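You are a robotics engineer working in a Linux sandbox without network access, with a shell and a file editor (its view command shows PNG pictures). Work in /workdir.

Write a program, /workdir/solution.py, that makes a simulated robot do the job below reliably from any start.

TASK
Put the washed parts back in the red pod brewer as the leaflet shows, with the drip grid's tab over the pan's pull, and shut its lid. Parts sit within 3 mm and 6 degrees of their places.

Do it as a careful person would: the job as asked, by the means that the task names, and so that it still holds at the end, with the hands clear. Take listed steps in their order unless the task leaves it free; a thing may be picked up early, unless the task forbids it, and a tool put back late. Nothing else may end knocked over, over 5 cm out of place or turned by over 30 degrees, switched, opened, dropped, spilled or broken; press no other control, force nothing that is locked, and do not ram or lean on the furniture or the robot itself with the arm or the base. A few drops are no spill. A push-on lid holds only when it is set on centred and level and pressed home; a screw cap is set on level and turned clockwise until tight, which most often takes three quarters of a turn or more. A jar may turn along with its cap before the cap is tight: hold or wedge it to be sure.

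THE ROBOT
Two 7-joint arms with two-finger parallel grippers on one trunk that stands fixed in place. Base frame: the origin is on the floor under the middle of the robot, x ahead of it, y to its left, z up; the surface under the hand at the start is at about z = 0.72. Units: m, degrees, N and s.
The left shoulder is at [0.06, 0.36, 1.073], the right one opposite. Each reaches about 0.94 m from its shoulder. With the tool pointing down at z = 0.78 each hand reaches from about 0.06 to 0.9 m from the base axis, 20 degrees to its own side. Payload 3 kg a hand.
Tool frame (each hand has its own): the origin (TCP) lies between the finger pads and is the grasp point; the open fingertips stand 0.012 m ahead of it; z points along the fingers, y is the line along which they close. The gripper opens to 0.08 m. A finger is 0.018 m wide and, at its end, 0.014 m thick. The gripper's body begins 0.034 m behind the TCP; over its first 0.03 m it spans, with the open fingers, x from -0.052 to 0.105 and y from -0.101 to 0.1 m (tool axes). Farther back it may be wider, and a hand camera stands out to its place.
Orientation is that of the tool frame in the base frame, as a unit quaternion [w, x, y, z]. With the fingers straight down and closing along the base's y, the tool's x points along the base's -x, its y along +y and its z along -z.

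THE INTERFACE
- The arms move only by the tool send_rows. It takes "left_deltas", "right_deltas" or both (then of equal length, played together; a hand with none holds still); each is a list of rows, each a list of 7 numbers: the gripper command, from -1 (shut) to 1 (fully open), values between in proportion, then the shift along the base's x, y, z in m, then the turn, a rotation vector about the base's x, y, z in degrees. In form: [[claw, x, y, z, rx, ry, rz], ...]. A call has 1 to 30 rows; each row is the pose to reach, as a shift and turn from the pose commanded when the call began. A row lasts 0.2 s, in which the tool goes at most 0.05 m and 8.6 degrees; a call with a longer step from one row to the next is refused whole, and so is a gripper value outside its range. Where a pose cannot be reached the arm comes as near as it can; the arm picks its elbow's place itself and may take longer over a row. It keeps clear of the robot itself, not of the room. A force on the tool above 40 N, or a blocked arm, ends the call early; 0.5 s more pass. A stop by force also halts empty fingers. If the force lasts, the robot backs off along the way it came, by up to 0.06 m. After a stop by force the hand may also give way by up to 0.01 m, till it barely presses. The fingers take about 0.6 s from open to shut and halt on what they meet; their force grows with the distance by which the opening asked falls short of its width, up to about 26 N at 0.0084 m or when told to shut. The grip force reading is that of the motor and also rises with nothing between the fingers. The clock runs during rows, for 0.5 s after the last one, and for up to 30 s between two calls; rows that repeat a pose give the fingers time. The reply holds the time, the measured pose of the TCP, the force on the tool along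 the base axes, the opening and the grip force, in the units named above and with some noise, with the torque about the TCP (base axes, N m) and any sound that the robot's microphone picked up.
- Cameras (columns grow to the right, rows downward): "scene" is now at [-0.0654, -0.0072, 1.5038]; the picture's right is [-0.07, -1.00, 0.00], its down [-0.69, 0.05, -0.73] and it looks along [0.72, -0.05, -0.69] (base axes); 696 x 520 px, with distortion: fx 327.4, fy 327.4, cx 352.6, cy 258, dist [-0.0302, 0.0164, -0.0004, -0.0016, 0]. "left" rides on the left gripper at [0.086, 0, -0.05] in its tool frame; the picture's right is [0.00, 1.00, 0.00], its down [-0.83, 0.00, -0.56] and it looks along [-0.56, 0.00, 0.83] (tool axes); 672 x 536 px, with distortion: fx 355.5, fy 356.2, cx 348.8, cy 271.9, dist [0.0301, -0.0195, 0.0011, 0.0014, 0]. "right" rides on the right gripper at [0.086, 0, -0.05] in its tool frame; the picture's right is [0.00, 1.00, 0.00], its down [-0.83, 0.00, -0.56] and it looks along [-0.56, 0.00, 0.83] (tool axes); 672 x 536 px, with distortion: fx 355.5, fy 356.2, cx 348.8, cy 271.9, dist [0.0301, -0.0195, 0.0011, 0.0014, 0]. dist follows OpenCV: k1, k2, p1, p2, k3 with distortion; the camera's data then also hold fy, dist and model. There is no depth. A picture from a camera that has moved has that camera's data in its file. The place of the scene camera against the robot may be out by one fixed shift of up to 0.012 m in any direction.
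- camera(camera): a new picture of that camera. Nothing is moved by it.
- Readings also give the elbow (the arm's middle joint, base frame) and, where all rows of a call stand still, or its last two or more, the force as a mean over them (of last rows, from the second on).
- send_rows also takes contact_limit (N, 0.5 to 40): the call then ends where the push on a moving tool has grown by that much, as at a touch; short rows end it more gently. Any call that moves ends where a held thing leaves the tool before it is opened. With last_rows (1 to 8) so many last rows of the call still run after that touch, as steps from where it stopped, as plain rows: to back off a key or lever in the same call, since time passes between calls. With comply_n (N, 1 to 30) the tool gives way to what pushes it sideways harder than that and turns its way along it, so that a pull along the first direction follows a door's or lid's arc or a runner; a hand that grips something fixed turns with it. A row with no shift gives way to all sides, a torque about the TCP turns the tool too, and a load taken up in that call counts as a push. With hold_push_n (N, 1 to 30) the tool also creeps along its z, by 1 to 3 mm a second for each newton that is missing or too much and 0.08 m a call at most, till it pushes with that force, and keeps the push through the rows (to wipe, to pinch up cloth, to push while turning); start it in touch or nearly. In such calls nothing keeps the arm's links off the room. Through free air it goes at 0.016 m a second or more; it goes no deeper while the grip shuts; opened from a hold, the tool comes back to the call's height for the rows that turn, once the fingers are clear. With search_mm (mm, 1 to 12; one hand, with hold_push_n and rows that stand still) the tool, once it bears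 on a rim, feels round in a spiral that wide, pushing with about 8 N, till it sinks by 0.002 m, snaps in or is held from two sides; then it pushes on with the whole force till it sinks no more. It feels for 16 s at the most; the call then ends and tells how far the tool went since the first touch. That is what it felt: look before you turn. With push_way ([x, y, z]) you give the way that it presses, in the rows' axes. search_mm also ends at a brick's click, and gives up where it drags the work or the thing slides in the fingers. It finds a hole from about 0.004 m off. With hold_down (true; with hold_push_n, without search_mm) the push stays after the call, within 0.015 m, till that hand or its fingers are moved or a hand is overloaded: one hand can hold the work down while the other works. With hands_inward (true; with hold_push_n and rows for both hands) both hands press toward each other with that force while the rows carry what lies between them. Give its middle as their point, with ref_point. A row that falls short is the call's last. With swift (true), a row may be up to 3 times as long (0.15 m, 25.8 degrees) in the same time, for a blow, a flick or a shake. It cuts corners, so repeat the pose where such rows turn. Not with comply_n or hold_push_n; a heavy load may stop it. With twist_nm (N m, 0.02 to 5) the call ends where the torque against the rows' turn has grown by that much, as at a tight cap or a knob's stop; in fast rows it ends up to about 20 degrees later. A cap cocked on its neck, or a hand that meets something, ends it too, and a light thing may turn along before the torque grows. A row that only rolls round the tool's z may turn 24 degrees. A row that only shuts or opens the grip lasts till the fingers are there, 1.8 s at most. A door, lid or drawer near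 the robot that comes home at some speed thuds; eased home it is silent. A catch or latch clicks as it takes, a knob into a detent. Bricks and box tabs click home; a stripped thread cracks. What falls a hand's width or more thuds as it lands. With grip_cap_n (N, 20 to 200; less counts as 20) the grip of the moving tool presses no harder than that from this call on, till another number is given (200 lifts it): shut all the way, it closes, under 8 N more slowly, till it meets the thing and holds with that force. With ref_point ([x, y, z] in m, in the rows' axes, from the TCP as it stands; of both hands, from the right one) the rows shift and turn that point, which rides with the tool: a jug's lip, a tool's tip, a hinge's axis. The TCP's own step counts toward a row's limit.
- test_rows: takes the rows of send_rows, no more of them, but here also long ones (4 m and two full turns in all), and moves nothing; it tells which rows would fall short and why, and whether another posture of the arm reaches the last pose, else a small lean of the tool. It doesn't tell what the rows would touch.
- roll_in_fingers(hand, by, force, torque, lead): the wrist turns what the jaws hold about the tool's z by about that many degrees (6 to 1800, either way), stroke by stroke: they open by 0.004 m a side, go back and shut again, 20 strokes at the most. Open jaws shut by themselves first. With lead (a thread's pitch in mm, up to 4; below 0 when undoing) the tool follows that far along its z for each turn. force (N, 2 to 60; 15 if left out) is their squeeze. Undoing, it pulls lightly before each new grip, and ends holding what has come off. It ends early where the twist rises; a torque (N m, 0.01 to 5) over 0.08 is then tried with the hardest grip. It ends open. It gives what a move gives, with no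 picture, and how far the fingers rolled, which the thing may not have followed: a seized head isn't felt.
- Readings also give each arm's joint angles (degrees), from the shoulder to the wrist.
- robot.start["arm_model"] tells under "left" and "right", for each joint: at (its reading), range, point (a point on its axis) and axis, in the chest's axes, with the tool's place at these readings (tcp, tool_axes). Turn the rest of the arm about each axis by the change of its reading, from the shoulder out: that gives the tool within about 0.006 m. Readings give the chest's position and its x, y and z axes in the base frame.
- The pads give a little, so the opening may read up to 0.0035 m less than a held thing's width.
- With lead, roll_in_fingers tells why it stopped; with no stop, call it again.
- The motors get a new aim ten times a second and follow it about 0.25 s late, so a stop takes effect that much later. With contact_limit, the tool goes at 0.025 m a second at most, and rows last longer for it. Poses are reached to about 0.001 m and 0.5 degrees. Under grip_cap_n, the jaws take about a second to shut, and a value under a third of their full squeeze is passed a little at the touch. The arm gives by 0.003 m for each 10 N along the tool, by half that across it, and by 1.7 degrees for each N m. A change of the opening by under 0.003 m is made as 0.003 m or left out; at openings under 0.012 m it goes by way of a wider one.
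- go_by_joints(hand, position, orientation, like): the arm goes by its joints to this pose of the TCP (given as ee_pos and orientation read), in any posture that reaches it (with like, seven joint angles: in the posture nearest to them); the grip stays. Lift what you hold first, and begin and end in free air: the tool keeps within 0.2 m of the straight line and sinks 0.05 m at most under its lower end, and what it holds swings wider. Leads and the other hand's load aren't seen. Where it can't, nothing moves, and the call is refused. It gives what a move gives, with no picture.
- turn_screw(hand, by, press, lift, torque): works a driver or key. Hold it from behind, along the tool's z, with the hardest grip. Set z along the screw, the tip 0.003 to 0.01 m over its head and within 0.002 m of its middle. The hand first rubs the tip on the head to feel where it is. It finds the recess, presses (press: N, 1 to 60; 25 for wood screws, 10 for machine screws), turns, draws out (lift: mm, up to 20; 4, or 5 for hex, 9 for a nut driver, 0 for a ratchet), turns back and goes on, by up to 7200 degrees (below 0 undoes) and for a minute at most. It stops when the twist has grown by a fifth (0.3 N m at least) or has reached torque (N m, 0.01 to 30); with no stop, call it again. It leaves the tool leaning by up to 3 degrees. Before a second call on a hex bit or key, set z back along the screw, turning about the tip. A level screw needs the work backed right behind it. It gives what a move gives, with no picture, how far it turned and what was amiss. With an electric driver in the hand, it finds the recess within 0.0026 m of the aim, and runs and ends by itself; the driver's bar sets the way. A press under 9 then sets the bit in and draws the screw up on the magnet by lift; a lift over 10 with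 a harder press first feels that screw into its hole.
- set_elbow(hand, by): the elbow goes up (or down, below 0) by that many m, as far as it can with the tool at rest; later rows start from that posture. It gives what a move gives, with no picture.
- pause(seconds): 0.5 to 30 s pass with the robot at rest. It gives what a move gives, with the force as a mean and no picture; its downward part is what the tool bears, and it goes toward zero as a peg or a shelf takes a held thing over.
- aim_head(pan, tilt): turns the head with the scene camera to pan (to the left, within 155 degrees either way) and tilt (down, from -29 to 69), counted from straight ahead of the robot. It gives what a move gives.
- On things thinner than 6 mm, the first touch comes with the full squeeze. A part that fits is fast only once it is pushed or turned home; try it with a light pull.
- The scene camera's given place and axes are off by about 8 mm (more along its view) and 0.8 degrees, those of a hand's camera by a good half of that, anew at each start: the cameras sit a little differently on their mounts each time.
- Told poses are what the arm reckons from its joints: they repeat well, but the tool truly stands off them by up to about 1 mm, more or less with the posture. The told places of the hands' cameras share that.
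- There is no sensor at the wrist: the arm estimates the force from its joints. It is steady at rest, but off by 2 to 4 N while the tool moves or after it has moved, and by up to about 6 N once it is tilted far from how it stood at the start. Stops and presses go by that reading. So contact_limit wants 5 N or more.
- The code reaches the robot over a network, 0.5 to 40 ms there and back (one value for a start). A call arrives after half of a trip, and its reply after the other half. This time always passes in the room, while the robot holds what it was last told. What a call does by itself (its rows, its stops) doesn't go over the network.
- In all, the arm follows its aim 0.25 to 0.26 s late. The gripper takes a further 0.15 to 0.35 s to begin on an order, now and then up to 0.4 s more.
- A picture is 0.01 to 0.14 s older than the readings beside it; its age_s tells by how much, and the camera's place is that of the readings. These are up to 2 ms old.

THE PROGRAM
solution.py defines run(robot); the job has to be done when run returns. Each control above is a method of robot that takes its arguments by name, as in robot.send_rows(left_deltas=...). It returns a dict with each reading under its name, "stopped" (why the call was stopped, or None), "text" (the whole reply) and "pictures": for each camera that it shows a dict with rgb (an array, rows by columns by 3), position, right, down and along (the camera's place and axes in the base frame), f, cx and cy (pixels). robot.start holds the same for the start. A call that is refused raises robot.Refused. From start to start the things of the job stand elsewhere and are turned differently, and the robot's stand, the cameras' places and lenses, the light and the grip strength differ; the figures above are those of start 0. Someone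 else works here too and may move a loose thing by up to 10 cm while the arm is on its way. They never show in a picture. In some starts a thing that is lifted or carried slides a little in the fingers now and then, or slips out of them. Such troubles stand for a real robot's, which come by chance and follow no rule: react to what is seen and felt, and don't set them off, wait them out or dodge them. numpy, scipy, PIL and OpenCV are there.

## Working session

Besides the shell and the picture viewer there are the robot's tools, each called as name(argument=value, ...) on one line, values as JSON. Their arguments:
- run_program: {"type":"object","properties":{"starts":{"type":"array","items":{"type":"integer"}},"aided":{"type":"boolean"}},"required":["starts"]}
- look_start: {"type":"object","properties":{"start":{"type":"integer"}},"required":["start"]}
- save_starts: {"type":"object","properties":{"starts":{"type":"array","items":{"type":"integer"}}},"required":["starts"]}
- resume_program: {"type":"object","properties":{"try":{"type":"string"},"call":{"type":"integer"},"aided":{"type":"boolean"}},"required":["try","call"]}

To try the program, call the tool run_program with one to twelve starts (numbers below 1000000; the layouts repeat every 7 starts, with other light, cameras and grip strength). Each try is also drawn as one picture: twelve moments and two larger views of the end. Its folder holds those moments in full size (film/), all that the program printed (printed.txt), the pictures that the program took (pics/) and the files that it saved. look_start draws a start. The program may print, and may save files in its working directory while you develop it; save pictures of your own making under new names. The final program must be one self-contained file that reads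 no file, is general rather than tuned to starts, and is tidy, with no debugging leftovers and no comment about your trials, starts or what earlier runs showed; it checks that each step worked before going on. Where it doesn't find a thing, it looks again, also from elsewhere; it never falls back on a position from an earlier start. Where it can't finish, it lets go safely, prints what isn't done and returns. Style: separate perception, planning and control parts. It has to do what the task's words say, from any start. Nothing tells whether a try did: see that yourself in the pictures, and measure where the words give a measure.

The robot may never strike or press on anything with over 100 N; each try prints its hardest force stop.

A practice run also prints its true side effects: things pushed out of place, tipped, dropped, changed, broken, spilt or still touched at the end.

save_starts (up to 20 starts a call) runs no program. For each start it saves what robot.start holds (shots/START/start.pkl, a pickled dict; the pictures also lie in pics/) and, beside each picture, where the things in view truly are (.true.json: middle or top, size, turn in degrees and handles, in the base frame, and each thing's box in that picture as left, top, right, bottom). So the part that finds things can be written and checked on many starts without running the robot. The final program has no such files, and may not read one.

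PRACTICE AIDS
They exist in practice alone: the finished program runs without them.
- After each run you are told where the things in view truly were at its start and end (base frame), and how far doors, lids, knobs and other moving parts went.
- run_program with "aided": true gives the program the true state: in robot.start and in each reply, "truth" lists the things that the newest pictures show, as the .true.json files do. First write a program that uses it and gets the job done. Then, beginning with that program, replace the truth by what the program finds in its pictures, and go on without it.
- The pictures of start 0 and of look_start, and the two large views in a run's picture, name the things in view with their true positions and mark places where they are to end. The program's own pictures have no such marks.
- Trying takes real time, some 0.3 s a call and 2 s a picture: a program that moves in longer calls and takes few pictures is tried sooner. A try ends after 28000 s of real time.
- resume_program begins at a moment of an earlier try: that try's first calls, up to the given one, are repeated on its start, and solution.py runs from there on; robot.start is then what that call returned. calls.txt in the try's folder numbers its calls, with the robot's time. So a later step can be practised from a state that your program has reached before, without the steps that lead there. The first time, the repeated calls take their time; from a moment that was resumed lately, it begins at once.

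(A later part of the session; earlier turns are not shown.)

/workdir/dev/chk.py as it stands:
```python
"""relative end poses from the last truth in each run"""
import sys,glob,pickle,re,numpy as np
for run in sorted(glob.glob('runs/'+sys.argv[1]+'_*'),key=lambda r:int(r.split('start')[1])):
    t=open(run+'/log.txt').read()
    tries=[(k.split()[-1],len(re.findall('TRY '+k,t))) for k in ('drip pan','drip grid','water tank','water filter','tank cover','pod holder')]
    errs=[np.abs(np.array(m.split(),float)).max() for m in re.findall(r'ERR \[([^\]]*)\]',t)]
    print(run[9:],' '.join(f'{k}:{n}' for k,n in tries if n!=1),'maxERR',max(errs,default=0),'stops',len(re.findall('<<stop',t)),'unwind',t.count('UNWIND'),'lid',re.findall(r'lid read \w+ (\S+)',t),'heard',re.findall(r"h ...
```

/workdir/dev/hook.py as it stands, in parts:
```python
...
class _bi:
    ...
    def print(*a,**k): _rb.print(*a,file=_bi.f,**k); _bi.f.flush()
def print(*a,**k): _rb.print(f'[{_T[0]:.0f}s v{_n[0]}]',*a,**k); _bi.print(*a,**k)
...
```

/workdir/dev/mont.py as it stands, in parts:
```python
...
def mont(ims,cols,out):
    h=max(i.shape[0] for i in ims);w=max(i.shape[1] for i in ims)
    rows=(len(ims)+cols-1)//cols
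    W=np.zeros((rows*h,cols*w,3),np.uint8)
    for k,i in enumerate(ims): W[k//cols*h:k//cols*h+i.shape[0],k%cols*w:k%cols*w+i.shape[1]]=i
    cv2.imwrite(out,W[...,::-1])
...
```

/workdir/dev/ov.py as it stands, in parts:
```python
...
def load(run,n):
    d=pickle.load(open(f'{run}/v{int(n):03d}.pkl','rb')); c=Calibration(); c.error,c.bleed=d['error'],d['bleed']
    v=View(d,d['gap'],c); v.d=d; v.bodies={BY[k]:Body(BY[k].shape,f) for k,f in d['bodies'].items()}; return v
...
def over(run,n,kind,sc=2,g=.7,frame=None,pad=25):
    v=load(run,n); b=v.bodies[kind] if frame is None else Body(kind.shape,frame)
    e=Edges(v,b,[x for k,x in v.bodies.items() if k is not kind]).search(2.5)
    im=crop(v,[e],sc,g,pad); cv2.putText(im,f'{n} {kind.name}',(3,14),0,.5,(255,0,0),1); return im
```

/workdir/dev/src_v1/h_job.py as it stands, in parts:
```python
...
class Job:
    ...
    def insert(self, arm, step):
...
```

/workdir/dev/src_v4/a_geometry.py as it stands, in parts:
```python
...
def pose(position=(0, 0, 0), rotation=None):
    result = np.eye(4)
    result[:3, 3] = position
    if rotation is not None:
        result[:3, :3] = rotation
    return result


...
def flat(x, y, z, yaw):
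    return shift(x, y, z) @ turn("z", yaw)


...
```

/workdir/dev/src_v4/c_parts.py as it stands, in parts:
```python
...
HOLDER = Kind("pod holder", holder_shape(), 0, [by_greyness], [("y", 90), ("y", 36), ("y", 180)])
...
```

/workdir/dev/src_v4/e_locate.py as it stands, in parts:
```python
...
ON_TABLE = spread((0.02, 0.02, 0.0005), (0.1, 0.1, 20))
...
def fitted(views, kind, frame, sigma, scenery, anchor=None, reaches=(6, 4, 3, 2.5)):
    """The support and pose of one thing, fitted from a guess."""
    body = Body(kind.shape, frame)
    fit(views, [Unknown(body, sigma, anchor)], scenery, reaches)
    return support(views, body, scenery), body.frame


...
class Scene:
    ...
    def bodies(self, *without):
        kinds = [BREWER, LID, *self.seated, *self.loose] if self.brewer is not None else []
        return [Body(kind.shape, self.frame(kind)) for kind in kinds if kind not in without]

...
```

run_program(starts=[53,54,55,56,57,58,59,60,61,62,63,64], aided=true)

```text
start 53: the program ran to its end; ended at 527 s after 231 calls; force stops 0; side effects: none; picture: runs/027_start53/film.png
truly, at the start (base frame, m): red pod brewer middle [0.714, -0.038, 0.833], turned -78.0 degrees; pod holder middle [0.733, 0.121, 0.752], turned -91.0 degrees; slim water tank middle [0.835, -0.437, 0.8], turned -80.0 degrees; water filter middle [0.717, -0.214, 0.793], turned -69.0 degrees; tank cover middle [0.915, -0.229, 0.733], turned -3.0 degrees; black drip pan middle [0.679, 0.223, 0.733], turned -91.0 degrees; drip grid middle [0.84, 0.257, 0.73], turned -65.0 degrees; red pod brewer lid middle [0.736, 0.004, 0.992], turned to 105.0 degrees (shut 0.0, open 105.0)
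truly, at the end (base frame, m): red pod brewer middle [0.714, -0.038, 0.833], turned -78.0 degrees; pod holder middle [0.757, 0.227, 0.752], turned 20.0 degrees; slim water tank middle [0.766, -0.086, 0.812], turned -78.0 degrees; water filter middle [0.766, -0.086, 0.809], turned -13.0 degrees; tank cover middle [0.766, -0.086, 0.898], turned -78.0 degrees; black drip pan middle [0.642, -0.017, 0.745], turned -78.0 degrees; drip grid middle [0.655, -0.015, 0.762], turned -78.0 degrees; red pod brewer lid middle [0.736, 0.004, 0.992], turned to 105.0 degrees (shut 0.0, open 105.0)
truly, parts that move: red pod brewer lid turns from 0 (shut) to 105 (open) degrees: 105 at the start, 105 to 105 on the way, 105 at the end
[261s v42] Setback: the tank cover slipped out of the fingers.
[374s v55] Setback: the pod holder slipped out of the fingers.
[409s v60] Setback: the pod holder is no longer where it was.
[513s v68] Stopping, since the pod holder is nowhere to be seen. Not done: the pod holder is not in, the lid is not shut.

start 54: the program ran to its end; ended at 569 s after 284 calls; force stops 0; side effects: none; picture: runs/027_start54/film.png
truly, at the start (base frame, m): red pod brewer middle [0.704, -0.041, 0.833], turned -74.0 degrees; pod holder middle [0.632, 0.13, 0.752], turned -78.0 degrees; slim water tank middle [0.868, -0.406, 0.8], turned -82.0 degrees; water filter middle [0.666, -0.281, 0.793], turned -121.0 degrees; tank cover middle [0.775, -0.283, 0.733], turned -26.0 degrees; black drip pan middle [0.648, 0.262, 0.733], turned -104.0 degrees; drip grid middle [0.83, 0.17, 0.73], turned -73.0 degrees; red pod brewer lid middle [0.723, 0.002, 0.992], turned to 105.0 degrees (shut 0.0, open 105.0)
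truly, at the end (base frame, m): red pod brewer middle [0.7, -0.042, 0.833], turned -73.0 degrees; slim water tank middle [0.755, -0.087, 0.812], turned -74.0 degrees; water filter middle [0.756, -0.087, 0.809], turned -60.0 degrees; tank cover middle [0.756, -0.087, 0.898], turned 106.0 degrees; black drip pan middle [0.626, -0.028, 0.745], turned -74.0 degrees; drip grid middle [0.639, -0.025, 0.762], turned -74.0 degrees; red pod brewer lid middle [0.654, -0.018, 0.939], turned to -0.0 degrees (shut 0.0, open 105.0)
truly, parts that move: red pod brewer lid turns from 0 (shut) to 105 (open) degrees: 105 at the start, -0 to 105 on the way, -0 at the end
[183s v22] Setback: the drip grid slipped out of the fingers.
[228s v26] Setback: the drip grid slipped out of the fingers.
[467s v60] Setback: the pod holder slipped out of the fingers.
[564s v70] All parts are in place and the lid is shut.

start 55: the program ran to its end; ended at 412 s after 214 calls; force stops 0; side effects: none; picture: runs/027_start55/film.png
truly, at the start (base frame, m): red pod brewer middle [0.684, -0.066, 0.833], turned -71.0 degrees; pod holder middle [0.701, 0.114, 0.752], turned -90.0 degrees; slim water tank middle [0.728, -0.404, 0.8], turned -83.0 degrees; water filter middle [0.724, -0.275, 0.793], turned -65.0 degrees; tank cover middle [0.843, -0.29, 0.733], turned -10.0 degrees; black drip pan middle [0.632, 0.22, 0.733], turned -85.0 degrees; drip grid middle [0.826, 0.32, 0.73], turned -94.0 degrees; red pod brewer lid middle [0.701, -0.022, 0.992], turned to 105.0 degrees (shut 0.0, open 105.0)
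truly, at the end (base frame, m): red pod brewer middle [0.681, -0.065, 0.833], turned -70.0 degrees; slim water tank middle [0.738, -0.106, 0.812], turned -70.0 degrees; water filter middle [0.739, -0.105, 0.809], turned -4.0 degrees; tank cover middle [0.739, -0.106, 0.898], turned 110.0 degrees; black drip pan middle [0.607, -0.054, 0.745], turned -70.0 degrees; drip grid middle [0.62, -0.05, 0.762], turned -70.0 degrees; red pod brewer lid middle [0.635, -0.044, 0.939], turned to -0.0 degrees (shut 0.0, open 105.0)
truly, parts that move: red pod brewer lid turns from 0 (shut) to 105 (open) degrees: 105 at the start, 0 to 105 on the way, -0 at the end
[408s v59] All parts are in place and the lid is shut.

start 56: the program ran to its end; ended at 484 s after 241 calls; force stops 0; side effects: none; picture: runs/027_start56/film.png
truly, at the start (base frame, m): red pod brewer middle [0.713, -0.042, 0.833], turned -75.0 degrees; pod holder middle [0.706, 0.12, 0.752], turned -86.0 degrees; slim water tank middle [0.731, -0.411, 0.8], turned -80.0 degrees; water filter middle [0.627, -0.216, 0.793], turned -94.0 degrees; tank cover middle [0.784, -0.245, 0.733], turned 18.0 degrees; black drip pan middle [0.634, 0.218, 0.733], turned -91.0 degrees; drip grid middle [0.854, 0.172, 0.73], turned -89.0 degrees; red pod brewer lid middle [0.733, 0.0, 0.992], turned to 105.0 degrees (shut 0.0, open 105.0)
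truly, at the end (base frame, m): red pod brewer middle [0.71, -0.042, 0.833], turned -75.0 degrees; slim water tank middle [0.764, -0.088, 0.812], turned -75.0 degrees; water filter middle [0.765, -0.088, 0.809], turned -33.0 degrees; tank cover middle [0.765, -0.088, 0.898], turned 105.0 degrees; black drip pan middle [0.637, -0.025, 0.745], turned -75.0 degrees; drip grid middle [0.65, -0.021, 0.762], turned -75.0 degrees; pod brewer leaflet middle [1.025, 0.346, 0.853], turned -90.0 degrees; red pod brewer lid middle [0.666, -0.017, 0.939], turned to 0.0 degrees (shut 0.0, open 105.0)
truly, parts that move: red pod brewer lid turns from 0 (shut) to 105 (open) degrees: 105 at the start, -0 to 105 on the way, 0 at the end
[100s v12] Setback: the drip pan slipped out of the fingers.
[480s v62] All parts are in place and the lid is shut.

start 57: the program ran to its end; ended at 417 s after 223 calls; force stops 0; side effects: none; picture: runs/027_start57/film.png
truly, at the start (base frame, m): red pod brewer middle [0.728, -0.026, 0.833], turned -96.0 degrees; pod holder middle [0.601, 0.131, 0.752], turned -106.0 degrees; slim water tank middle [0.862, -0.385, 0.8], turned -93.0 degrees; water filter middle [0.625, -0.242, 0.793], turned -53.0 degrees; tank cover middle [0.739, -0.252, 0.733], turned 19.0 degrees; black drip pan middle [0.672, 0.265, 0.733], turned -47.0 degrees; drip grid middle [0.841, 0.191, 0.73], turned -114.0 degrees; red pod brewer lid middle [0.762, 0.007, 0.992], turned to 105.0 degrees (shut 0.0, open 105.0)
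truly, at the end (base frame, m): red pod brewer middle [0.728, -0.025, 0.833], turned -96.0 degrees; slim water tank middle [0.761, -0.088, 0.812], turned -96.0 degrees; water filter middle [0.762, -0.088, 0.809], turned -18.0 degrees; tank cover middle [0.762, -0.087, 0.898], turned 84.0 degrees; black drip pan middle [0.665, 0.017, 0.745], turned -96.0 degrees; drip grid middle [0.679, 0.015, 0.762], turned -96.0 degrees; red pod brewer lid middle [0.695, 0.014, 0.939], turned to -0.0 degrees (shut 0.0, open 105.0)
truly, parts that move: red pod brewer lid turns from 0 (shut) to 105 (open) degrees: 105 at the start, 0 to 105 on the way, -0 at the end
[412s v60] All parts are in place and the lid is shut.

start 58: the program ran to its end; ended at 457 s after 248 calls; force stops 0; side effects: none; picture: runs/027_start58/film.png
truly, at the start (base frame, m): red pod brewer middle [0.679, -0.072, 0.833], turned -102.0 degrees; pod holder middle [0.588, 0.085, 0.752], turned -95.0 degrees; slim water tank middle [0.896, -0.402, 0.8], turned -109.0 degrees; water filter middle [0.643, -0.306, 0.793], turned -77.0 degrees; tank cover middle [0.759, -0.269, 0.733], turned 14.0 degrees; black drip pan middle [0.739, 0.191, 0.733], turned -99.0 degrees; drip grid middle [0.833, 0.331, 0.73], turned -62.0 degrees; red pod brewer lid middle [0.716, -0.043, 0.992], turned to 105.0 degrees (shut 0.0, open 105.0)
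truly, at the end (base frame, m): red pod brewer middle [0.678, -0.071, 0.833], turned -102.0 degrees; slim water tank middle [0.706, -0.136, 0.812], turned -102.0 degrees; water filter middle [0.706, -0.136, 0.809], turned -43.0 degrees; tank cover middle [0.706, -0.135, 0.898], turned -102.0 degrees; black drip pan middle [0.62, -0.022, 0.745], turned -102.0 degrees; drip grid middle [0.633, -0.025, 0.762], turned -102.0 degrees; red pod brewer lid middle [0.649, -0.028, 0.939], turned to -0.0 degrees (shut 0.0, open 105.0)
truly, parts that move: red pod brewer lid turns from 0 (shut) to 105 (open) degrees: 105 at the start, -0 to 105 on the way, -0 at the end
[268s v47] Setback: the tank cover has been moved.
[275s v48] Setback: the tank cover has been moved.
[452s v66] All parts are in place and the lid is shut.

start 59: the program ran to its end; ended at 489 s after 253 calls; force stops 0; side effects: none; picture: runs/027_start59/film.png
truly, at the start (base frame, m): red pod brewer middle [0.695, -0.084, 0.833], turned -98.0 degrees; pod holder middle [0.621, 0.108, 0.752], turned -101.0 degrees; slim water tank middle [0.725, -0.427, 0.8], turned -71.0 degrees; water filter middle [0.663, -0.326, 0.793], turned -111.0 degrees; tank cover middle [0.839, -0.3, 0.733], turned 5.0 degrees; black drip pan middle [0.764, 0.122, 0.733], turned -104.0 degrees; drip grid middle [0.894, 0.28, 0.73], turned -85.0 degrees; red pod brewer lid middle [0.73, -0.053, 0.992], turned to 105.0 degrees (shut 0.0, open 105.0)
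truly, at the end (base frame, m): red pod brewer middle [0.69, -0.083, 0.833], turned -98.0 degrees; slim water tank middle [0.722, -0.146, 0.812], turned -98.0 degrees; water filter middle [0.723, -0.147, 0.809], turned -70.0 degrees; tank cover middle [0.723, -0.146, 0.898], turned -98.0 degrees; black drip pan middle [0.629, -0.038, 0.745], turned -98.0 degrees; drip grid middle [0.643, -0.039, 0.762], turned -98.0 degrees; red pod brewer lid middle [0.659, -0.042, 0.939], turned to -0.0 degrees (shut 0.0, open 105.0)
truly, parts that move: red pod brewer lid turns from 0 (shut) to 105 (open) degrees: 105 at the start, -0 to 105 on the way, -0 at the end
[129s v20] Setback: the drip grid slipped out of the fingers.
[251s v40] Setback: the water filter slipped out of the fingers.
[484s v66] All parts are in place and the lid is shut.

start 60: the program ran to its end; ended at 437 s after 226 calls; force stops 0; side effects: none; picture: runs/027_start60/film.png
truly, at the start (base frame, m): red pod brewer middle [0.714, -0.038, 0.833], turned -78.0 degrees; pod holder middle [0.733, 0.121, 0.752], turned -91.0 degrees; slim water tank middle [0.835, -0.437, 0.8], turned -80.0 degrees; water filter middle [0.717, -0.214, 0.793], turned -69.0 degrees; tank cover middle [0.915, -0.229, 0.733], turned -3.0 degrees; black drip pan middle [0.679, 0.223, 0.733], turned -91.0 degrees; drip grid middle [0.84, 0.257, 0.73], turned -65.0 degrees; red pod brewer lid middle [0.736, 0.004, 0.992], turned to 105.0 degrees (shut 0.0, open 105.0)
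truly, at the end (base frame, m): red pod brewer middle [0.713, -0.039, 0.833], turned -77.0 degrees; slim water tank middle [0.766, -0.086, 0.812], turned -77.0 degrees; water filter middle [0.766, -0.086, 0.809], turned -12.0 degrees; tank cover middle [0.766, -0.086, 0.898], turned -77.0 degrees; black drip pan middle [0.641, -0.019, 0.745], turned -77.0 degrees; drip grid middle [0.654, -0.016, 0.762], turned -77.0 degrees; red pod brewer lid middle [0.67, -0.012, 0.939], turned to 0.0 degrees (shut 0.0, open 105.0)
truly, parts that move: red pod brewer lid turns from 0 (shut) to 105 (open) degrees: 105 at the start, 0 to 105 on the way, 0 at the end
[287s v45] Setback: the tank cover has been moved.
[432s v59] All parts are in place and the lid is shut.

start 61: the program ran to its end; ended at 501 s after 262 calls; force stops 0; side effects: none; picture: runs/027_start61/film.png
truly, at the start (base frame, m): red pod brewer middle [0.704, -0.041, 0.833], turned -74.0 degrees; pod holder middle [0.632, 0.13, 0.752], turned -78.0 degrees; slim water tank middle [0.868, -0.406, 0.8], turned -82.0 degrees; water filter middle [0.666, -0.281, 0.793], turned -121.0 degrees; tank cover middle [0.775, -0.283, 0.733], turned -26.0 degrees; black drip pan middle [0.648, 0.262, 0.733], turned -104.0 degrees; drip grid middle [0.83, 0.17, 0.73], turned -73.0 degrees; red pod brewer lid middle [0.723, 0.002, 0.992], turned to 105.0 degrees (shut 0.0, open 105.0)
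truly, at the end (base frame, m): red pod brewer middle [0.701, -0.041, 0.833], turned -74.0 degrees; slim water tank middle [0.756, -0.085, 0.812], turned -74.0 degrees; water filter middle [0.756, -0.085, 0.809], turned -58.0 degrees; tank cover middle [0.757, -0.085, 0.898], turned 106.0 degrees; black drip pan middle [0.627, -0.025, 0.745], turned -74.0 degrees; drip grid middle [0.64, -0.021, 0.762], turned -74.0 degrees; red pod brewer lid middle [0.656, -0.017, 0.939], turned to -0.0 degrees (shut 0.0, open 105.0)
truly, parts that move: red pod brewer lid turns from 0 (shut) to 105 (open) degrees: 105 at the start, 0 to 105 on the way, -0 at the end
[330s v49] Setback: the tank cover has turned too far in the fingers.
[496s v69] All parts are in place and the lid is shut.

start 62: the program ran to its end; ended at 539 s after 282 calls; force stops 0; side effects: none; picture: runs/027_start62/film.png
truly, at the start (base frame, m): red pod brewer middle [0.684, -0.066, 0.833], turned -71.0 degrees; pod holder middle [0.701, 0.114, 0.752], turned -90.0 degrees; slim water tank middle [0.728, -0.404, 0.8], turned -83.0 degrees; water filter middle [0.724, -0.275, 0.793], turned -65.0 degrees; tank cover middle [0.843, -0.29, 0.733], turned -10.0 degrees; black drip pan middle [0.632, 0.22, 0.733], turned -85.0 degrees; drip grid middle [0.826, 0.32, 0.73], turned -94.0 degrees; red pod brewer lid middle [0.701, -0.022, 0.992], turned to 105.0 degrees (shut 0.0, open 105.0)
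truly, at the end (base frame, m): red pod brewer middle [0.682, -0.065, 0.833], turned -70.0 degrees; slim water tank middle [0.739, -0.107, 0.812], turned -70.0 degrees; water filter middle [0.74, -0.106, 0.809], turned -2.0 degrees; tank cover middle [0.738, -0.108, 0.898], turned 110.0 degrees; black drip pan middle [0.607, -0.053, 0.745], turned -70.0 degrees; drip grid middle [0.619, -0.048, 0.762], turned -70.0 degrees; red pod brewer lid middle [0.635, -0.044, 0.939], turned to -0.0 degrees (shut 0.0, open 105.0)
truly, parts that move: red pod brewer lid turns from 0 (shut) to 105 (open) degrees: 105 at the start, -0 to 105 on the way, -0 at the end
[146s v20] Setback: the drip grid has been moved.
[154s v21] Setback: the drip grid has been moved.
[389s v61] Setback: the tank cover does not sit right.
[534s v73] All parts are in place and the lid is shut.

start 63: the program ran to its end; ended at 503 s after 256 calls; force stops 0; side effects: none; picture: runs/027_start63/film.png
truly, at the start (base frame, m): red pod brewer middle [0.713, -0.042, 0.833], turned -75.0 degrees; pod holder middle [0.706, 0.12, 0.752], turned -86.0 degrees; slim water tank middle [0.731, -0.411, 0.8], turned -80.0 degrees; water filter middle [0.627, -0.216, 0.793], turned -94.0 degrees; tank cover middle [0.784, -0.245, 0.733], turned 18.0 degrees; black drip pan middle [0.634, 0.218, 0.733], turned -91.0 degrees; drip grid middle [0.854, 0.172, 0.73], turned -89.0 degrees; red pod brewer lid middle [0.733, 0.0, 0.992], turned to 105.0 degrees (shut 0.0, open 105.0)
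truly, at the end (base frame, m): red pod brewer middle [0.711, -0.041, 0.833], turned -75.0 degrees; slim water tank middle [0.765, -0.087, 0.812], turned -75.0 degrees; water filter middle [0.765, -0.087, 0.809], turned -30.0 degrees; tank cover middle [0.764, -0.088, 0.898], turned 105.0 degrees; black drip pan middle [0.637, -0.024, 0.745], turned -75.0 degrees; drip grid middle [0.65, -0.021, 0.762], turned -75.0 degrees; pod brewer leaflet middle [1.025, 0.346, 0.853], turned -90.0 degrees; red pod brewer lid middle [0.666, -0.016, 0.939], turned to -0.0 degrees (shut 0.0, open 105.0)
truly, parts that move: red pod brewer lid turns from 0 (shut) to 105 (open) degrees: 105 at the start, 0 to 105 on the way, -0 at the end
[97s v12] Setback: the drip pan slipped out of the fingers.
[288s v43] Setback: the water filter slipped out of the fingers.
[499s v66] All parts are in place and the lid is shut.

start 64: the program ran to its end; ended at 515 s after 267 calls; force stops 0; side effects: none; picture: runs/027_start64/film.png
truly, at the start (base frame, m): red pod brewer middle [0.728, -0.026, 0.833], turned -96.0 degrees; pod holder middle [0.601, 0.131, 0.752], turned -106.0 degrees; slim water tank middle [0.862, -0.385, 0.8], turned -93.0 degrees; water filter middle [0.625, -0.242, 0.793], turned -53.0 degrees; tank cover middle [0.739, -0.252, 0.733], turned 19.0 degrees; black drip pan middle [0.672, 0.265, 0.733], turned -47.0 degrees; drip grid middle [0.841, 0.191, 0.73], turned -114.0 degrees; red pod brewer lid middle [0.762, 0.007, 0.992], turned to 105.0 degrees (shut 0.0, open 105.0)
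truly, at the end (base frame, m): red pod brewer middle [0.725, -0.025, 0.833], turned -96.0 degrees; slim water tank middle [0.76, -0.087, 0.812], turned -96.0 degrees; water filter middle [0.76, -0.088, 0.809], turned -14.0 degrees; tank cover middle [0.759, -0.087, 0.898], turned 84.0 degrees; black drip pan middle [0.663, 0.017, 0.745], turned -96.0 degrees; drip grid middle [0.676, 0.016, 0.762], turned -96.0 degrees; red pod brewer lid middle [0.693, 0.015, 0.939], turned to -0.0 degrees (shut 0.0, open 105.0)
truly, parts that move: red pod brewer lid turns from 0 (shut) to 105 (open) degrees: 105 at the start, -0 to 105 on the way, -0 at the end
[362s v58] Setback: the pod holder slipped out of the fingers.
[509s v71] All parts are in place and the lid is shut.
```

```bash
cd /workdir && python3 dev/chk.py 027; tail -c 3500 runs/027_start53/log.txt; cat dev/show.py; cat src/c_parts.py
```

```text
start53 holder:0 maxERR 1.9 stops 2 unwind 1 lid [] heard ["heard: thud'"]
start54  maxERR 1.9 stops 3 unwind 2 lid ['105.3', '0.2'] heard ["heard: thud'"]
start55  maxERR 1.5 stops 0 unwind 1 lid ['105.2', '0.3'] heard []
start56  maxERR 1.6 stops 1 unwind 2 lid ['105.2', '0.2'] heard []
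start57  maxERR 3.5 stops 0 unwind 0 lid ['105.0', '0.2'] heard []
start58  maxERR 2.4 stops 0 unwind 0 lid ['105.1', '0.1'] heard []
start59  maxERR 6.1 stops 2 unwind 0 lid ['105.4', '0.2'] heard []
start60  maxERR 14.3 stops 0 unwind 1 lid ['104.4', '-0.0'] heard ["heard: thud'"]
start61 cover:2 holder:2 maxERR 12.0 stops 0 unwind 2 lid ['105.1', '0.1'] heard []
start62 cover:4 maxERR 5.5 stops 0 unwind 1 lid ['105.4', '0.2'] heard []
start63  maxERR 2.9 stops 2 unwind 1 lid ['105.3', '0.2'] heard []
start64 filter:2 maxERR 1.8 stops 1 unwind 0 lid ['105.2', '0.0'] heard ["heard: thud'"]
lder 0.60 (0.7581,0.2270,0.7840) yaw 179.9 tilt 180 0.7s
[v58 t=392] inplace pod holder 0.0
find pod holder 0.31 (0.7540,0.2290,0.7200) yaw -0.4 tilt 0 0.8s
find pod holder 0.19 (0.7025,-0.0884,0.7454) yaw 0.7 tilt 90 3.6s
find pod holder 0.44 (1.0040,0.3238,0.7311) yaw -174.4 tilt 36 3.5s
find pod holder 0.61 (0.7578,0.2263,0.7840) yaw 179.5 tilt 180 0.7s

PLAN pod holder at (0.7578,0.2263,0.7840) yaw 179.5 tilt 180: ('pod holder', 'left', 'w 0.051 heading -0 lean 35 stop', '(0.6190,0.2281,0.7454) yaw -138.9 tilt 90') 1.7s
[v59 t=407] follow pod holder True 0.57 [ 0.9  0.8 -0.5  4.2]
[v60 t=409] find pod holder 0.11 (0.7103,0.2673,0.7200) yaw -0.0 tilt 0 0.6s
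find pod holder 0.23 (0.8150,0.1857,0.7452) yaw 57.5 tilt 90 1.5s
find pod holder 0.26 (0.9178,0.2968,0.7313) yaw -167.7 tilt 36 1.5s
find pod holder 0.42 (0.7572,0.2268,0.7839) yaw -179.9 tilt 180 0.6s
follow pod holder False 0.19 [0. 0. 0. 0.]
Setback: the pod holder is no longer where it was.
[v61 t=420] inplace pod holder 0.0
find pod holder 0.33 (0.7542,0.2275,0.7200) yaw -0.1 tilt 0 0.8s
find pod holder 0.24 (1.0005,0.0549,0.7454) yaw -81.3 tilt 90 4.1s
find pod holder 0.60 (0.7901,0.2250,0.7310) yaw 174.6 tilt 36 3.5s
find pod holder 0.60 (0.7577,0.2270,0.7840) yaw 179.9 tilt 180 0.6s
[v62 t=431] inplace pod holder 0.0
find pod holder 0.32 (0.7536,0.2291,0.7200) yaw -0.5 tilt 0 0.8s
find pod holder 0.13 (0.7033,-0.0961,0.7454) yaw -13.9 tilt 90 3.6s
find pod holder 0.43 (1.0034,0.3239,0.7311) yaw -174.5 tilt 36 3.6s
find pod holder 0.59 (0.7576,0.2264,0.7840) yaw 179.5 tilt 180 0.6s
[v63 t=442] inplace pod holder 0.0
find pod holder 0.31 (0.7524,0.2313,0.7200) yaw -0.2 tilt 0 0.8s
find pod holder 0.00 (0.8187,-0.2030,0.7454) yaw -90.0 tilt 90 4.5s
find pod holder 0.48 (0.7769,0.1976,0.7311) yaw 129.1 tilt 36 4.5s
find pod holder 0.42 (0.7572,0.2262,0.7841) yaw 179.5 tilt 180 0.8s
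[v64 t=456] inplace pod holder 0.0
find pod holder 0.33 (0.7542,0.2261,0.7200) yaw 0.8 tilt 0 0.9s
find pod holder 0.25 (0.9680,0.3167,0.7454) yaw 54.0 tilt 90 4.8s
find pod holder 0.53 (0.9487,0.1986,0.7311) yaw 6.2 tilt 36 4.3s
find pod holder 0.62 (0.7579,0.2275,0.7840) yaw -179.0 tilt 180 0.8s
[v65 t=476] inplace pod holder 0.0
find pod holder 0.17 (0.5839,-0.0493,0.7200) yaw 0.3 tilt 0 0.8s
find pod holder 0.00 (0.8594,-0.0319,0.7454) yaw 77.9 tilt 90 4.1s
find pod holder 0.01 (0.6977,0.1147,0.7311) yaw 5.8 tilt 36 3.6s
find pod holder 0.16 (0.5845,-0.0375,0.7841) yaw -178.7 tilt 180 0.7s
[v66 t=487] inplace pod holder 0.0
find pod holder 0.00 (0.6960,0.0800,0.7200) yaw 0.0 tilt 0 0.8s
find pod holder 0.00 (0.8934,-0.0318,0.7454) yaw 104.0 tilt 90 3.9s
find pod holder 0.00 (0.6984,0.0761,0.7311) yaw 168.0 tilt 36 3.2s
find pod holder 0.11 (0.5862,-0.0540,0.7841) yaw -179.7 tilt 180 0.7s
[v67 t=498] inplace pod holder 0.17
find pod holder 0.34 (0.9373,0.2660,0.7200) yaw -0.4 tilt 0 0.9s
find pod holder 0.39 (0.9877,0.3552,0.7454) yaw -20.3 tilt 90 5.0s
find pod holder 0.53 (0.9602,0.3230,0.7311) yaw 11.0 tilt 36 4.4s
find pod holder 0.30 (0.9178,0.2815,0.7841) yaw -179.6 tilt 180 0.8s
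[v68 t=513] inplace pod holder 0.0
find pod holder 0.24 (0.7489,0.2241,0.7200) yaw -2.2 tilt 0 0.9s
find pod holder 0.38 (0.4965,-0.4622,0.7454) yaw -177.8 tilt 90 4.6s
find pod holder 0.34 (0.7695,0.2502,0.7311) yaw -125.5 tilt 36 4.4s
find pod holder 0.54 (0.7563,0.2282,0.7841) yaw -176.4 tilt 180 0.8s
Stopping, since the pod holder is nowhere to be seen. Not done: the pod holder is not in, the lid is not shut.
import sys; sys.path.insert(0,'/workdir/dev')
from ov import *
ims=[]
for a in sys.argv[3:]:
    r,n=a.split(':'); v=load('/workdir/runs/'+r,n); im=np.ascontiguousarray((v.rgb*255).astype(np.uint8)[::-1,::-1]); 
    im=cv2.resize(im,None,fx=float(sys.argv[2]),fy=float(sys.argv[2]),interpolation=cv2.INTER_CUBIC)
    cv2.putText(im,a,(3,14),0,.5,(255,0,0),1); ims.append(im)
mont(ims,int(sys.argv[1]),'/workdir/dev/m.png')
# Each thing's frame has its origin under its middle, x toward the brewer's back, y to its left.

def brewer_shape():
    shape = Shape(0.005)
    shape.box(both(0.1047), both(0.0557), (0, 0.012), "black", 0.0035)                # base
    shape.box((0.0011, 0.1017), both(0.0497), (0.003, 0.1997), "red", 0.0075)         # column
    shape.box((-0.0768, 0.006), both(0.0449), (0.1482, 0.1997), "red")                # head
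    shape.box((-0.0729, 0.002), both(0.0403), (0.141, 0.1482), "black")
    shape.ring_mark((-0.0351, 0, 0.1997), 0.0258, "black", "red")                     # well
    for sign in (1, -1):
        shape.box((-0.0926, 0.001), (sign * 0.049, sign * 0.0534), (0.012, 0.0217), "black", 0.001)    # rail
        shape.box((0.0094, 0.0244), (sign * 0.0334, sign * 0.0408), (0.1997, 0.2258), "red", 0.002)    # hinge
    shape.box((-0.0187, 0.0988), (-0.1277, -0.05), (0, 0.012), "black", 0.0035)       # tank seat
    return shape.walls((-0.0152, 0.0952), (-0.1242, -0.0633), (0.012, 0.0252), 0.0022, "black").done()


def lid_shape():
    """In the hinge's frame, shut."""
    shape = Shape().box((-0.0943, -0.0148), both(0.0451), (-0.001, 0.0052), "black", 0.0025)
    shape.box((-0.0943, -0.091), both(0.0451), (-0.0193, 0.002), "black", 0.001)
    for sign in (1, -1):
        shape.box((-0.0943, -0.0148), (sign * 0.042, sign * 0.0451), (-0.0193, 0.002), "black", 0.001)
    shape.box((-0.016, -0.0036), both(0.032), (-0.001, 0.0052), "black", outline=False)
    return shape.box((-0.1162, -0.0943), both(0.0218), (-0.0021, 0.0045), "steel", 0.002).done()


def pan_shape():
    shape = Shape().walls(both(0.0546), both(0.0472), (0, 0.0254), 0.0023, "black")
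    shape.box(both(0.0546), both(0.0472), (0, 0.002), "black", outline=False)
    return shape.box((-0.0796, -0.0526), both(0.0154), (0.0079, 0.0236), "black", 0.003).done()


def grid_shape():
    shape = Shape().box(both(0.0514), both(0.0437), (0, 0.0028), "steel")
    shape.box((-0.0505, -0.0455), both(0.016), (0.0028, 0.0195), "steel", 0.001)
    for y, (sign, x) in itertools.product(np.linspace(-0.035, 0.035, 8), ((-1, -0.040), (1, 0.045))):
        side = y + sign * 0.0017
        shape.line_mark((-0.040, side, 0.0028), (0.045, side, 0.0028), (0, sign, 0), "shade", "steel")
        shape.line_mark((x, y - 0.0017, 0.0028), (x, y + 0.0017, 0.0028), (sign, 0, 0), "shade", "steel")
    return shape.done()


def tank_shape(with_rim=False):
    x, y, z = both(0.0519), both(0.0268), (0, 0.1602)
    shape = Shape().box_edges(x, y, z, 0.004, 0.0015).walls(x, y, z, 0.003, "glass", outline=False)
    shape.spacing = 0.0015
    for side in y if with_rim else ():
        shape.line_mark((-0.048, side, 0.1597), (0.048, side, 0.1597), UP, "glass", "pane", (0, np.sign(side), 0))
    return shape.box(x, y, (0, 0.004), "glass", outline=False).done()


def filter_shape():
    shape = Shape(0.002).cylinder(0.0161, (0, 0.0113), "cream", 0.0018).cylinder(0.0161, (0.0113, 0.0285), "black")
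    shape.cylinder(0.0161, (0.0285, 0.0405), "cream", 0.002).cylinder(0.0115, (0.0365, 0.0462), "cream", 0.0005)
    return shape.cylinder(0.0049, (0.0462, 0.1253), "blue").cylinder(0.010, (0.1253, 0.1461), "blue", 0.0022).done()


def cover_shape():
    shape = Shape().box(both(0.0527), both(0.0278), (0.008, 0.0118), "black", 0.0015)
    shape.box(both(0.048), both(0.022), (0, 0.010), "black", 0.002)
    return shape.box(both(0.0237), both(0.0055), (0.009, 0.027), "black", 0.002).done()


def holder_shape():
    shape = Shape(0.002).cylinder(0.0254, (0.008, 0.0641), "cream", 0.0006)
    shape.cylinder(0.0225, (0.004, 0.012), "black", 0.001).cylinder(0.0195, (0, 0.008), "black", 0.001)
    return shape.band_mark(0.0254, 0.008, "black", "cream").ring_mark((0, 0, 0.0641), 0.0213, "shade", "cream").done()


def tones(colours, table=COLOURS["table"]):
    """How much brighter and how much bluer than the table colours are, as logarithms."""
    relative = np.log(colours + 0.06) - np.log(np.float32(table) + 0.06)
    return relative @ np.float32((0.3, 0.5, 0.2)), relative[..., 2] - relative[..., 0]


# Shades in which one kind of thing stands out; a step of 1 is a clear edge.

def by_darkness(bright, blue):
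    return np.clip(bright, -1.4, 0) / 0.5


def by_blackness(bright, blue):
    return np.clip(bright - 2 * np.minimum(blue + 0.2, 0), -1.3, -0.3) / 0.5


def by_greyness(bright, blue):
    return np.clip(bright, -1.0, 0.4) / 0.14


def by_tint(bright, blue):
    return np.clip(blue, 0.02, 0.25) / 0.07


def by_blueness(bright, blue):
    return np.clip(blue, 0.2, 1.0) / 0.4 + np.clip(bright, -1.0, -0.3) / -0.6


class Kind:
    """A kind of thing. It looks the same after a turn of `period` degrees (0: after any turn).

    `falls` are the ways in which it may tip over; `rests` are its poses on a level, upright first.
    """

    def __init__(self, name, shape, period, shades, falls=()):
        self.name, self.shape, self.period, self.shades = name, shape, period, shades
        self.middle = shape.bounds.mean(axis=0)
        tipped = [turn(*fall) @ shift(*-self.middle) for fall in falls]
        self.rests = [np.eye(4)] + [shift(z=-Body(shape, frame).lowest()) @ frame for frame in tipped]

    def period_at(self, frame):
        """The turn about the vertical after which it looks the same in this pose."""
        return self.period if abs(frame[2, 2]) > 0.9 else 360


BREWER = Kind("brewer", brewer_shape(), 360, [by_darkness])
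LID = Kind("lid", lid_shape(), 360, [by_blackness])
PAN = Kind("drip pan", pan_shape(), 360, [by_blackness])
GRID = Kind("drip grid", grid_shape(), 360, [by_greyness])
TANK = Kind("water tank", tank_shape(), 180, [by_tint, by_greyness], [("x", 90), ("y", 90)])
FILTER = Kind("water filter", filter_shape(), 0, [by_blueness, by_greyness], [("y", 93.3)])
COVER = Kind("tank cover", cover_shape(), 180, [by_blackness])
HOLDER = Kind("pod holder", holder_shape(), 0, [by_greyness], [("y", 90), ("y", 36), ("y", 180)])

# From the hand that holds it, the tank's near rim shows clearly as well.
HELD_TANK = Kind("water tank", tank_shape(with_rim=True), 180, TANK.shades)

HINGE = shift(0.017, 0, 0.219)
LID_OPEN = 105.0
HANDLE, HANDLE_WIDTH = (-0.112, 0, 0.001), 0.044
TABLE_HEIGHT = 0.72
TABLE_AREA = ((0.52, 1.0), (-0.6, 0.52))
BREWER_AREA = ((0.58, 0.86), (-0.2, 0.16))
```

```bash
cd /workdir && python3 dev/show.py 2 1.2 027_start53:55 027_start53:57 027_start53:59 027_start53:60
```

```text
(no output)
```

View /workdir/dev/m.png

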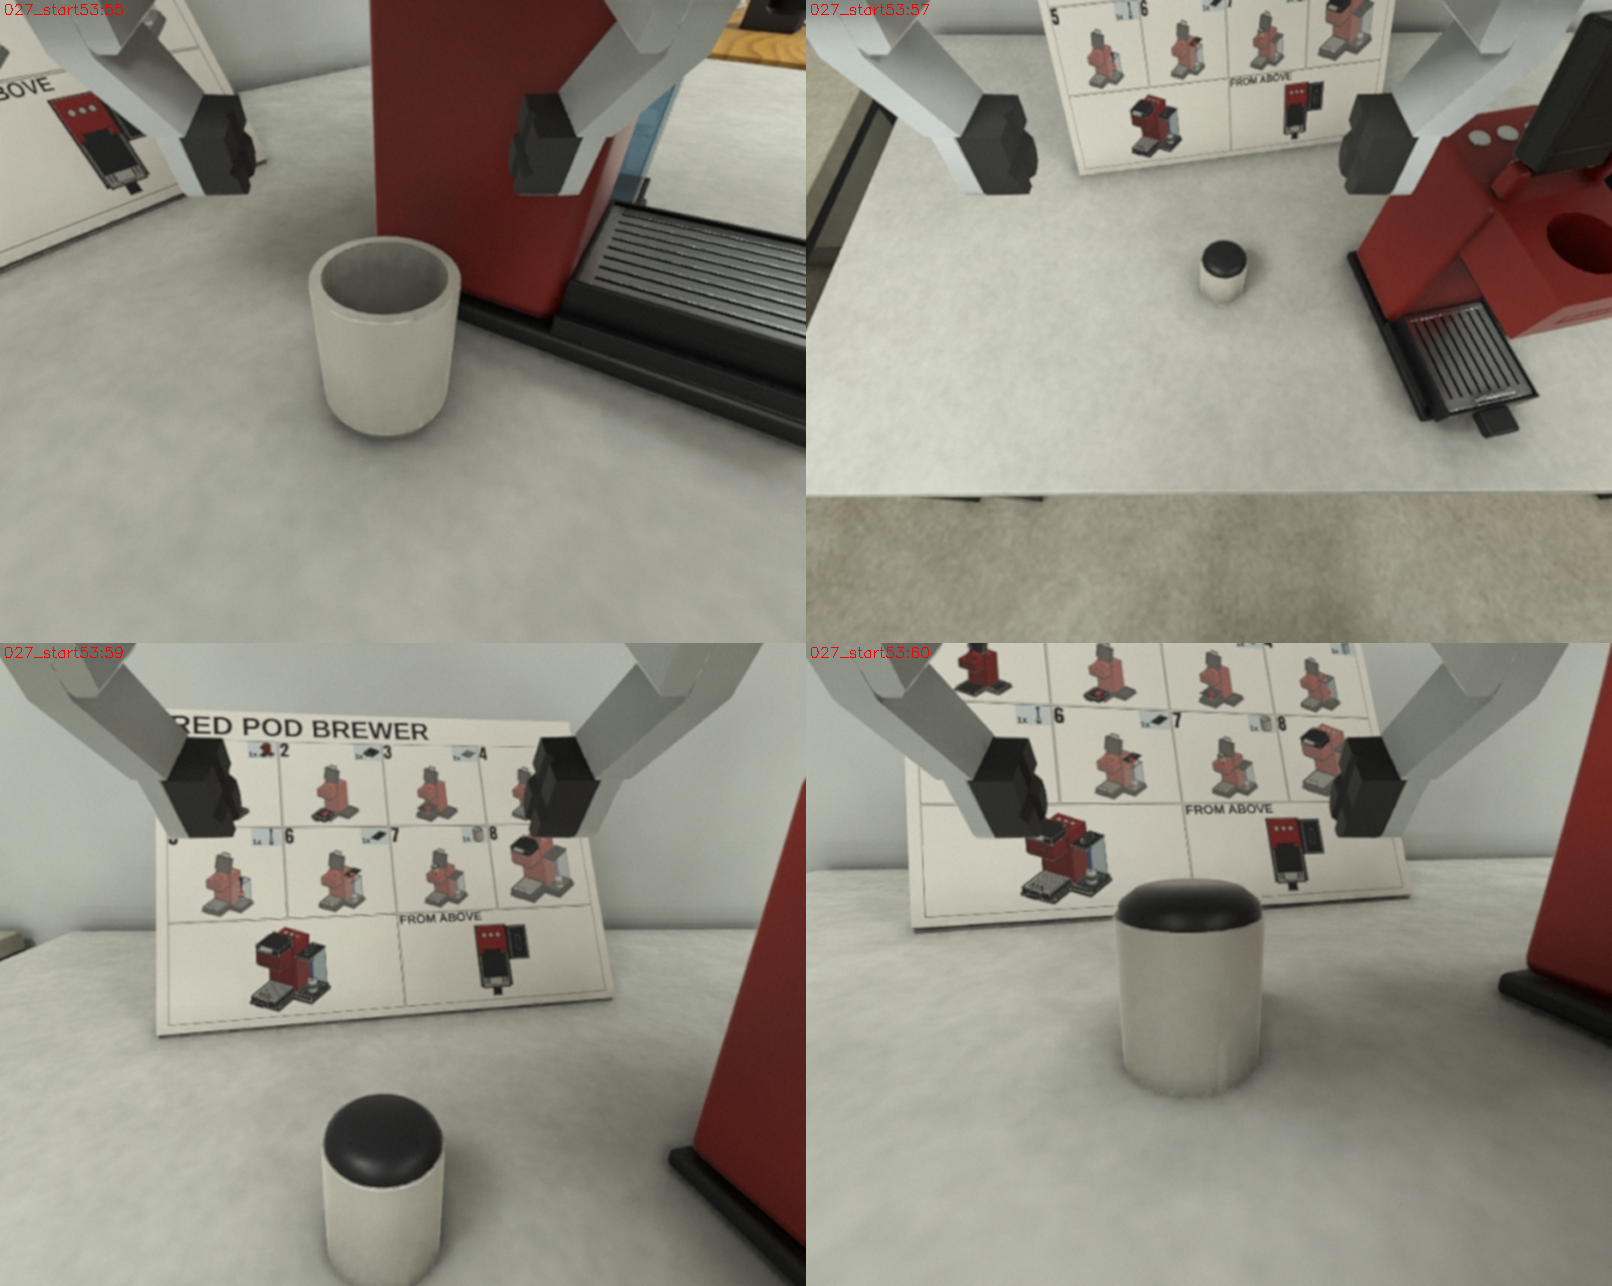

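```bash
cd /workdir && cat src/b_shapes.py; cat > dev/t17.py <<'EOF'
import sys; sys.path.insert(0,'/workdir/dev')
from ov import *
run='/workdir/runs/027_start53'
F0=flat(0.7575,0.2268,0.72,0)@HOLDER.rests[3]
ims=[]
for n in (57,59,60,61,63,68):
    v=load(run,n); sc=[b for k,b in v.bodies.items() if k is not HOLDER]
    q,f=fitted([v],HOLDER,F0,ON_TABLE,sc,pose(F0[:3,3]))
    print(n,round(q,2),f[:3,3]*1e3)
    ims.append(over(run,n,HOLDER,4 if n in (59,60) else 8,1,f,12))
mont(ims,3,'/workdir/dev/m.png')
EOF
python3 dev/t17.py
```

```text
# ======================================================================================
# Perception: models of the things
# ======================================================================================

COLOURS = {
    "table": (0.76, 0.76, 0.73), "black": (0.16, 0.16, 0.16), "red": (0.50, 0.13, 0.12),
    "blue": (0.14, 0.24, 0.56), "steel": (0.55, 0.56, 0.55), "cream": (0.72, 0.71, 0.65),
    "shade": (0.35, 0.35, 0.33), "glass": (0.30, 0.47, 0.54), "pane": (0.47, 0.57, 0.60),
    "robot": (np.nan,) * 3,
}
GLASS_SHEEN = 0.22


class Shape:
    """Boxes and upright cylinders, with sample points along the edges that can be seen.

    An outline sample lies on the axis of a rounded edge between two faces and counts where the
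    edge is a silhouette. A mark is a border between two colours on a surface.
    """

    def __init__(self, spacing=0.004):
        self.spacing = spacing
        self.solids = []
        self._parts = []

    def _add(self, point, tangent, first, second, radius=0.0, side=0.0, mark=None):
        colours = [COLOURS[name] for name in mark] if mark else [0, 0]
        columns = [np.broadcast_to(v, point.shape) for v in (point, tangent, first, second, *colours)]
        self._parts.append(np.column_stack(columns + [np.full((len(point), 2), (radius, side))]))

    def _along(self, start, end):
        start, end = np.asarray(start, float), np.asarray(end, float)
        count = max(1, round(np.linalg.norm(end - start) / self.spacing))
        steps = (np.arange(count) + 0.5) / count
        return start + steps[:, None] * (end - start), unit(end - start)

    def _around(self, radius):
        count = round(2 * np.pi * radius / self.spacing)
        angles = 2 * np.pi * np.arange(count) / count
        radial = np.column_stack([np.cos(angles), np.sin(angles), 0 * angles])
        return radial, np.cross(UP, radial)

    def box_edges(self, x, y, z, bevel, top_bevel=None):
        corners, axes = np.sort([x, y, z]).T, np.eye(3)
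        for axis, i, j in itertools.product(range(3), (0, 1), (0, 1)):
            a, b = (axis + 1) % 3, (axis + 2) % 3
            first, second = (2 * i - 1) * axes[a], (2 * j - 1) * axes[b]
            radius = top_bevel if top_bevel is not None and (first + second)[2] > 0 else bevel
            ends = corners + [[bevel], [-bevel]] * axes[axis]
            ends[:, a], ends[:, b] = corners[i, a], corners[j, b]
            self._add(*self._along(*(ends - radius * (first + second))), first, second, radius)
        return self

    def box(self, x, y, z, colour, bevel=0.0, outline=True):
        self.solids.append((False, *np.sort([x, y, z]).T, colour))
        return self.box_edges(x, y, z, bevel) if outline else self

    def walls(self, x, y, z, thickness, colour, outline=True):
        for sign, wall_x, wall_y in zip((1, -1), x, y):
            self.box((wall_x, wall_x + sign * thickness), y, z, colour, outline=outline)
            self.box(x, (wall_y, wall_y + sign * thickness), z, colour, outline=outline)
        return self

    def cylinder(self, radius, z, colour, bevel=0.0):
        self.solids.append((True, np.array([-radius, -radius, z[0]]), np.array([radius, radius, z[1]]), colour))
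        radial, tangent = self._around(radius)
        for sign, height in zip((-1, 1), z):
            centre = (radius - bevel) * radial + (height - sign * bevel) * UP
            self._add(centre, tangent, radial, sign * UP, bevel)
            self._add(*self._along((z[0] + bevel) * UP, (z[1] - bevel) * UP), 0, 0, radius, sign)
        return self

    def line_mark(self, start, end, across, before, beyond, facing=UP):
        """On a face, the colour changes from `before` to `beyond` in the direction `across`."""
        self._add(*self._along(start, end), across, facing, mark=(before, beyond))
        return self

    def ring_mark(self, centre, radius, inside, outside):
        radial, tangent = self._around(radius)
        self._add(centre + radius * radial, tangent, radial, UP, mark=(inside, outside))
        return self

    def band_mark(self, radius, height, below, above):
        radial, tangent = self._around(radius)
        self._add(height * UP + radius * radial, tangent, UP, radial, mark=(below, above))
        return self

    def done(self):
        table = np.vstack(self._parts) if self._parts else np.zeros((0, 20))
        self.point, self.tangent, self.first, self.second, self.inner, self.outer = np.split(table[:, :18], 6, axis=1)
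        self.radius, self.side = table[:, 18], table[:, 19]
        self.is_mark = self.inner.any(axis=1)
        self.is_round, self.low, self.high = (np.array([s[i] for s in self.solids]) for i in range(3))
        self.colours = np.array([COLOURS[s[3]] for s in self.solids])
        self.is_glass = self.solids[0][3] == "glass"
        self.bounds = np.array([self.low.min(axis=0), self.high.max(axis=0)])
        inside = np.abs(self.point[:, 2] - self.bounds[:, 2].mean()) + self.radius < np.ptp(self.bounds[:, 2]) / 2
        hull = ~self.is_mark & ((self.side == 0) | ((self.side > 0) & inside))
        self.balls = self.point[hull], self.radius[hull]
        return self

    def hit(self, eye, rays):
        """Distance along each ray to the first solid that it meets, and that solid's colour."""
        with np.errstate(divide="ignore", invalid="ignore"):
            ends = (np.stack([self.low, self.high]) - eye)[:, None] / rays[None, :, None]
        near, far = ends.min(axis=0).max(axis=2), ends.max(axis=0).min(axis=2)
        if self.is_round.any():
            a, b = dot(rays[:, :2], rays[:, :2])[:, None] + 1e-12, (rays[:, :2] @ eye[:2])[:, None]
            root = b * b - a * (eye[:2] @ eye[:2] - self.high[:, 0] ** 2)
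            half = np.sqrt(np.maximum(root, 0))
            near = np.where(self.is_round, np.maximum(near, (-b - half) / a), near)
            far = np.where(self.is_round, np.minimum(far, (-b + half) / a), far)
        near = np.where((near < far) & (near > 0), near, np.inf)
        return near.min(axis=1), self.colours[near.argmin(axis=1)]

    def distance(self, points):
        """Distance from each point to the nearest solid."""
        beyond = np.abs(points[:, None] - (self.low + self.high) / 2) - (self.high - self.low) / 2
        beyond = np.maximum(beyond, 0)
        across = np.hypot(beyond[..., 0], beyond[..., 1])
        radial = np.maximum(np.hypot(points[:, 0], points[:, 1])[:, None] - self.high[:, 0], 0)
        return np.hypot(np.where(self.is_round, radial, across), beyond[..., 2]).min(axis=1)


def both(half):
    return -half, half


class Body:
    """A shape at a pose in the base frame."""

    def __init__(self, shape, frame):
        self.shape, self.frame = shape, frame

    def distance(self, points):
        return self.shape.distance(apply(inverse(self.frame), points))

    def lowest(self):
        points, radius = self.shape.balls
        return float(np.min(apply(self.frame, points)[:, 2] - radius, initial=np.inf))


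57 0.6 [758.11 227.05 784.03]
59 0.57 [756.91 227.11 784.6 ]
60 0.42 [756.99 226.9  783.94]
61 0.6 [757.72 227.03 784.04]
63 0.42 [757.17 226.25 784.07]
68 0.54 [756.28 228.19 784.07]
```

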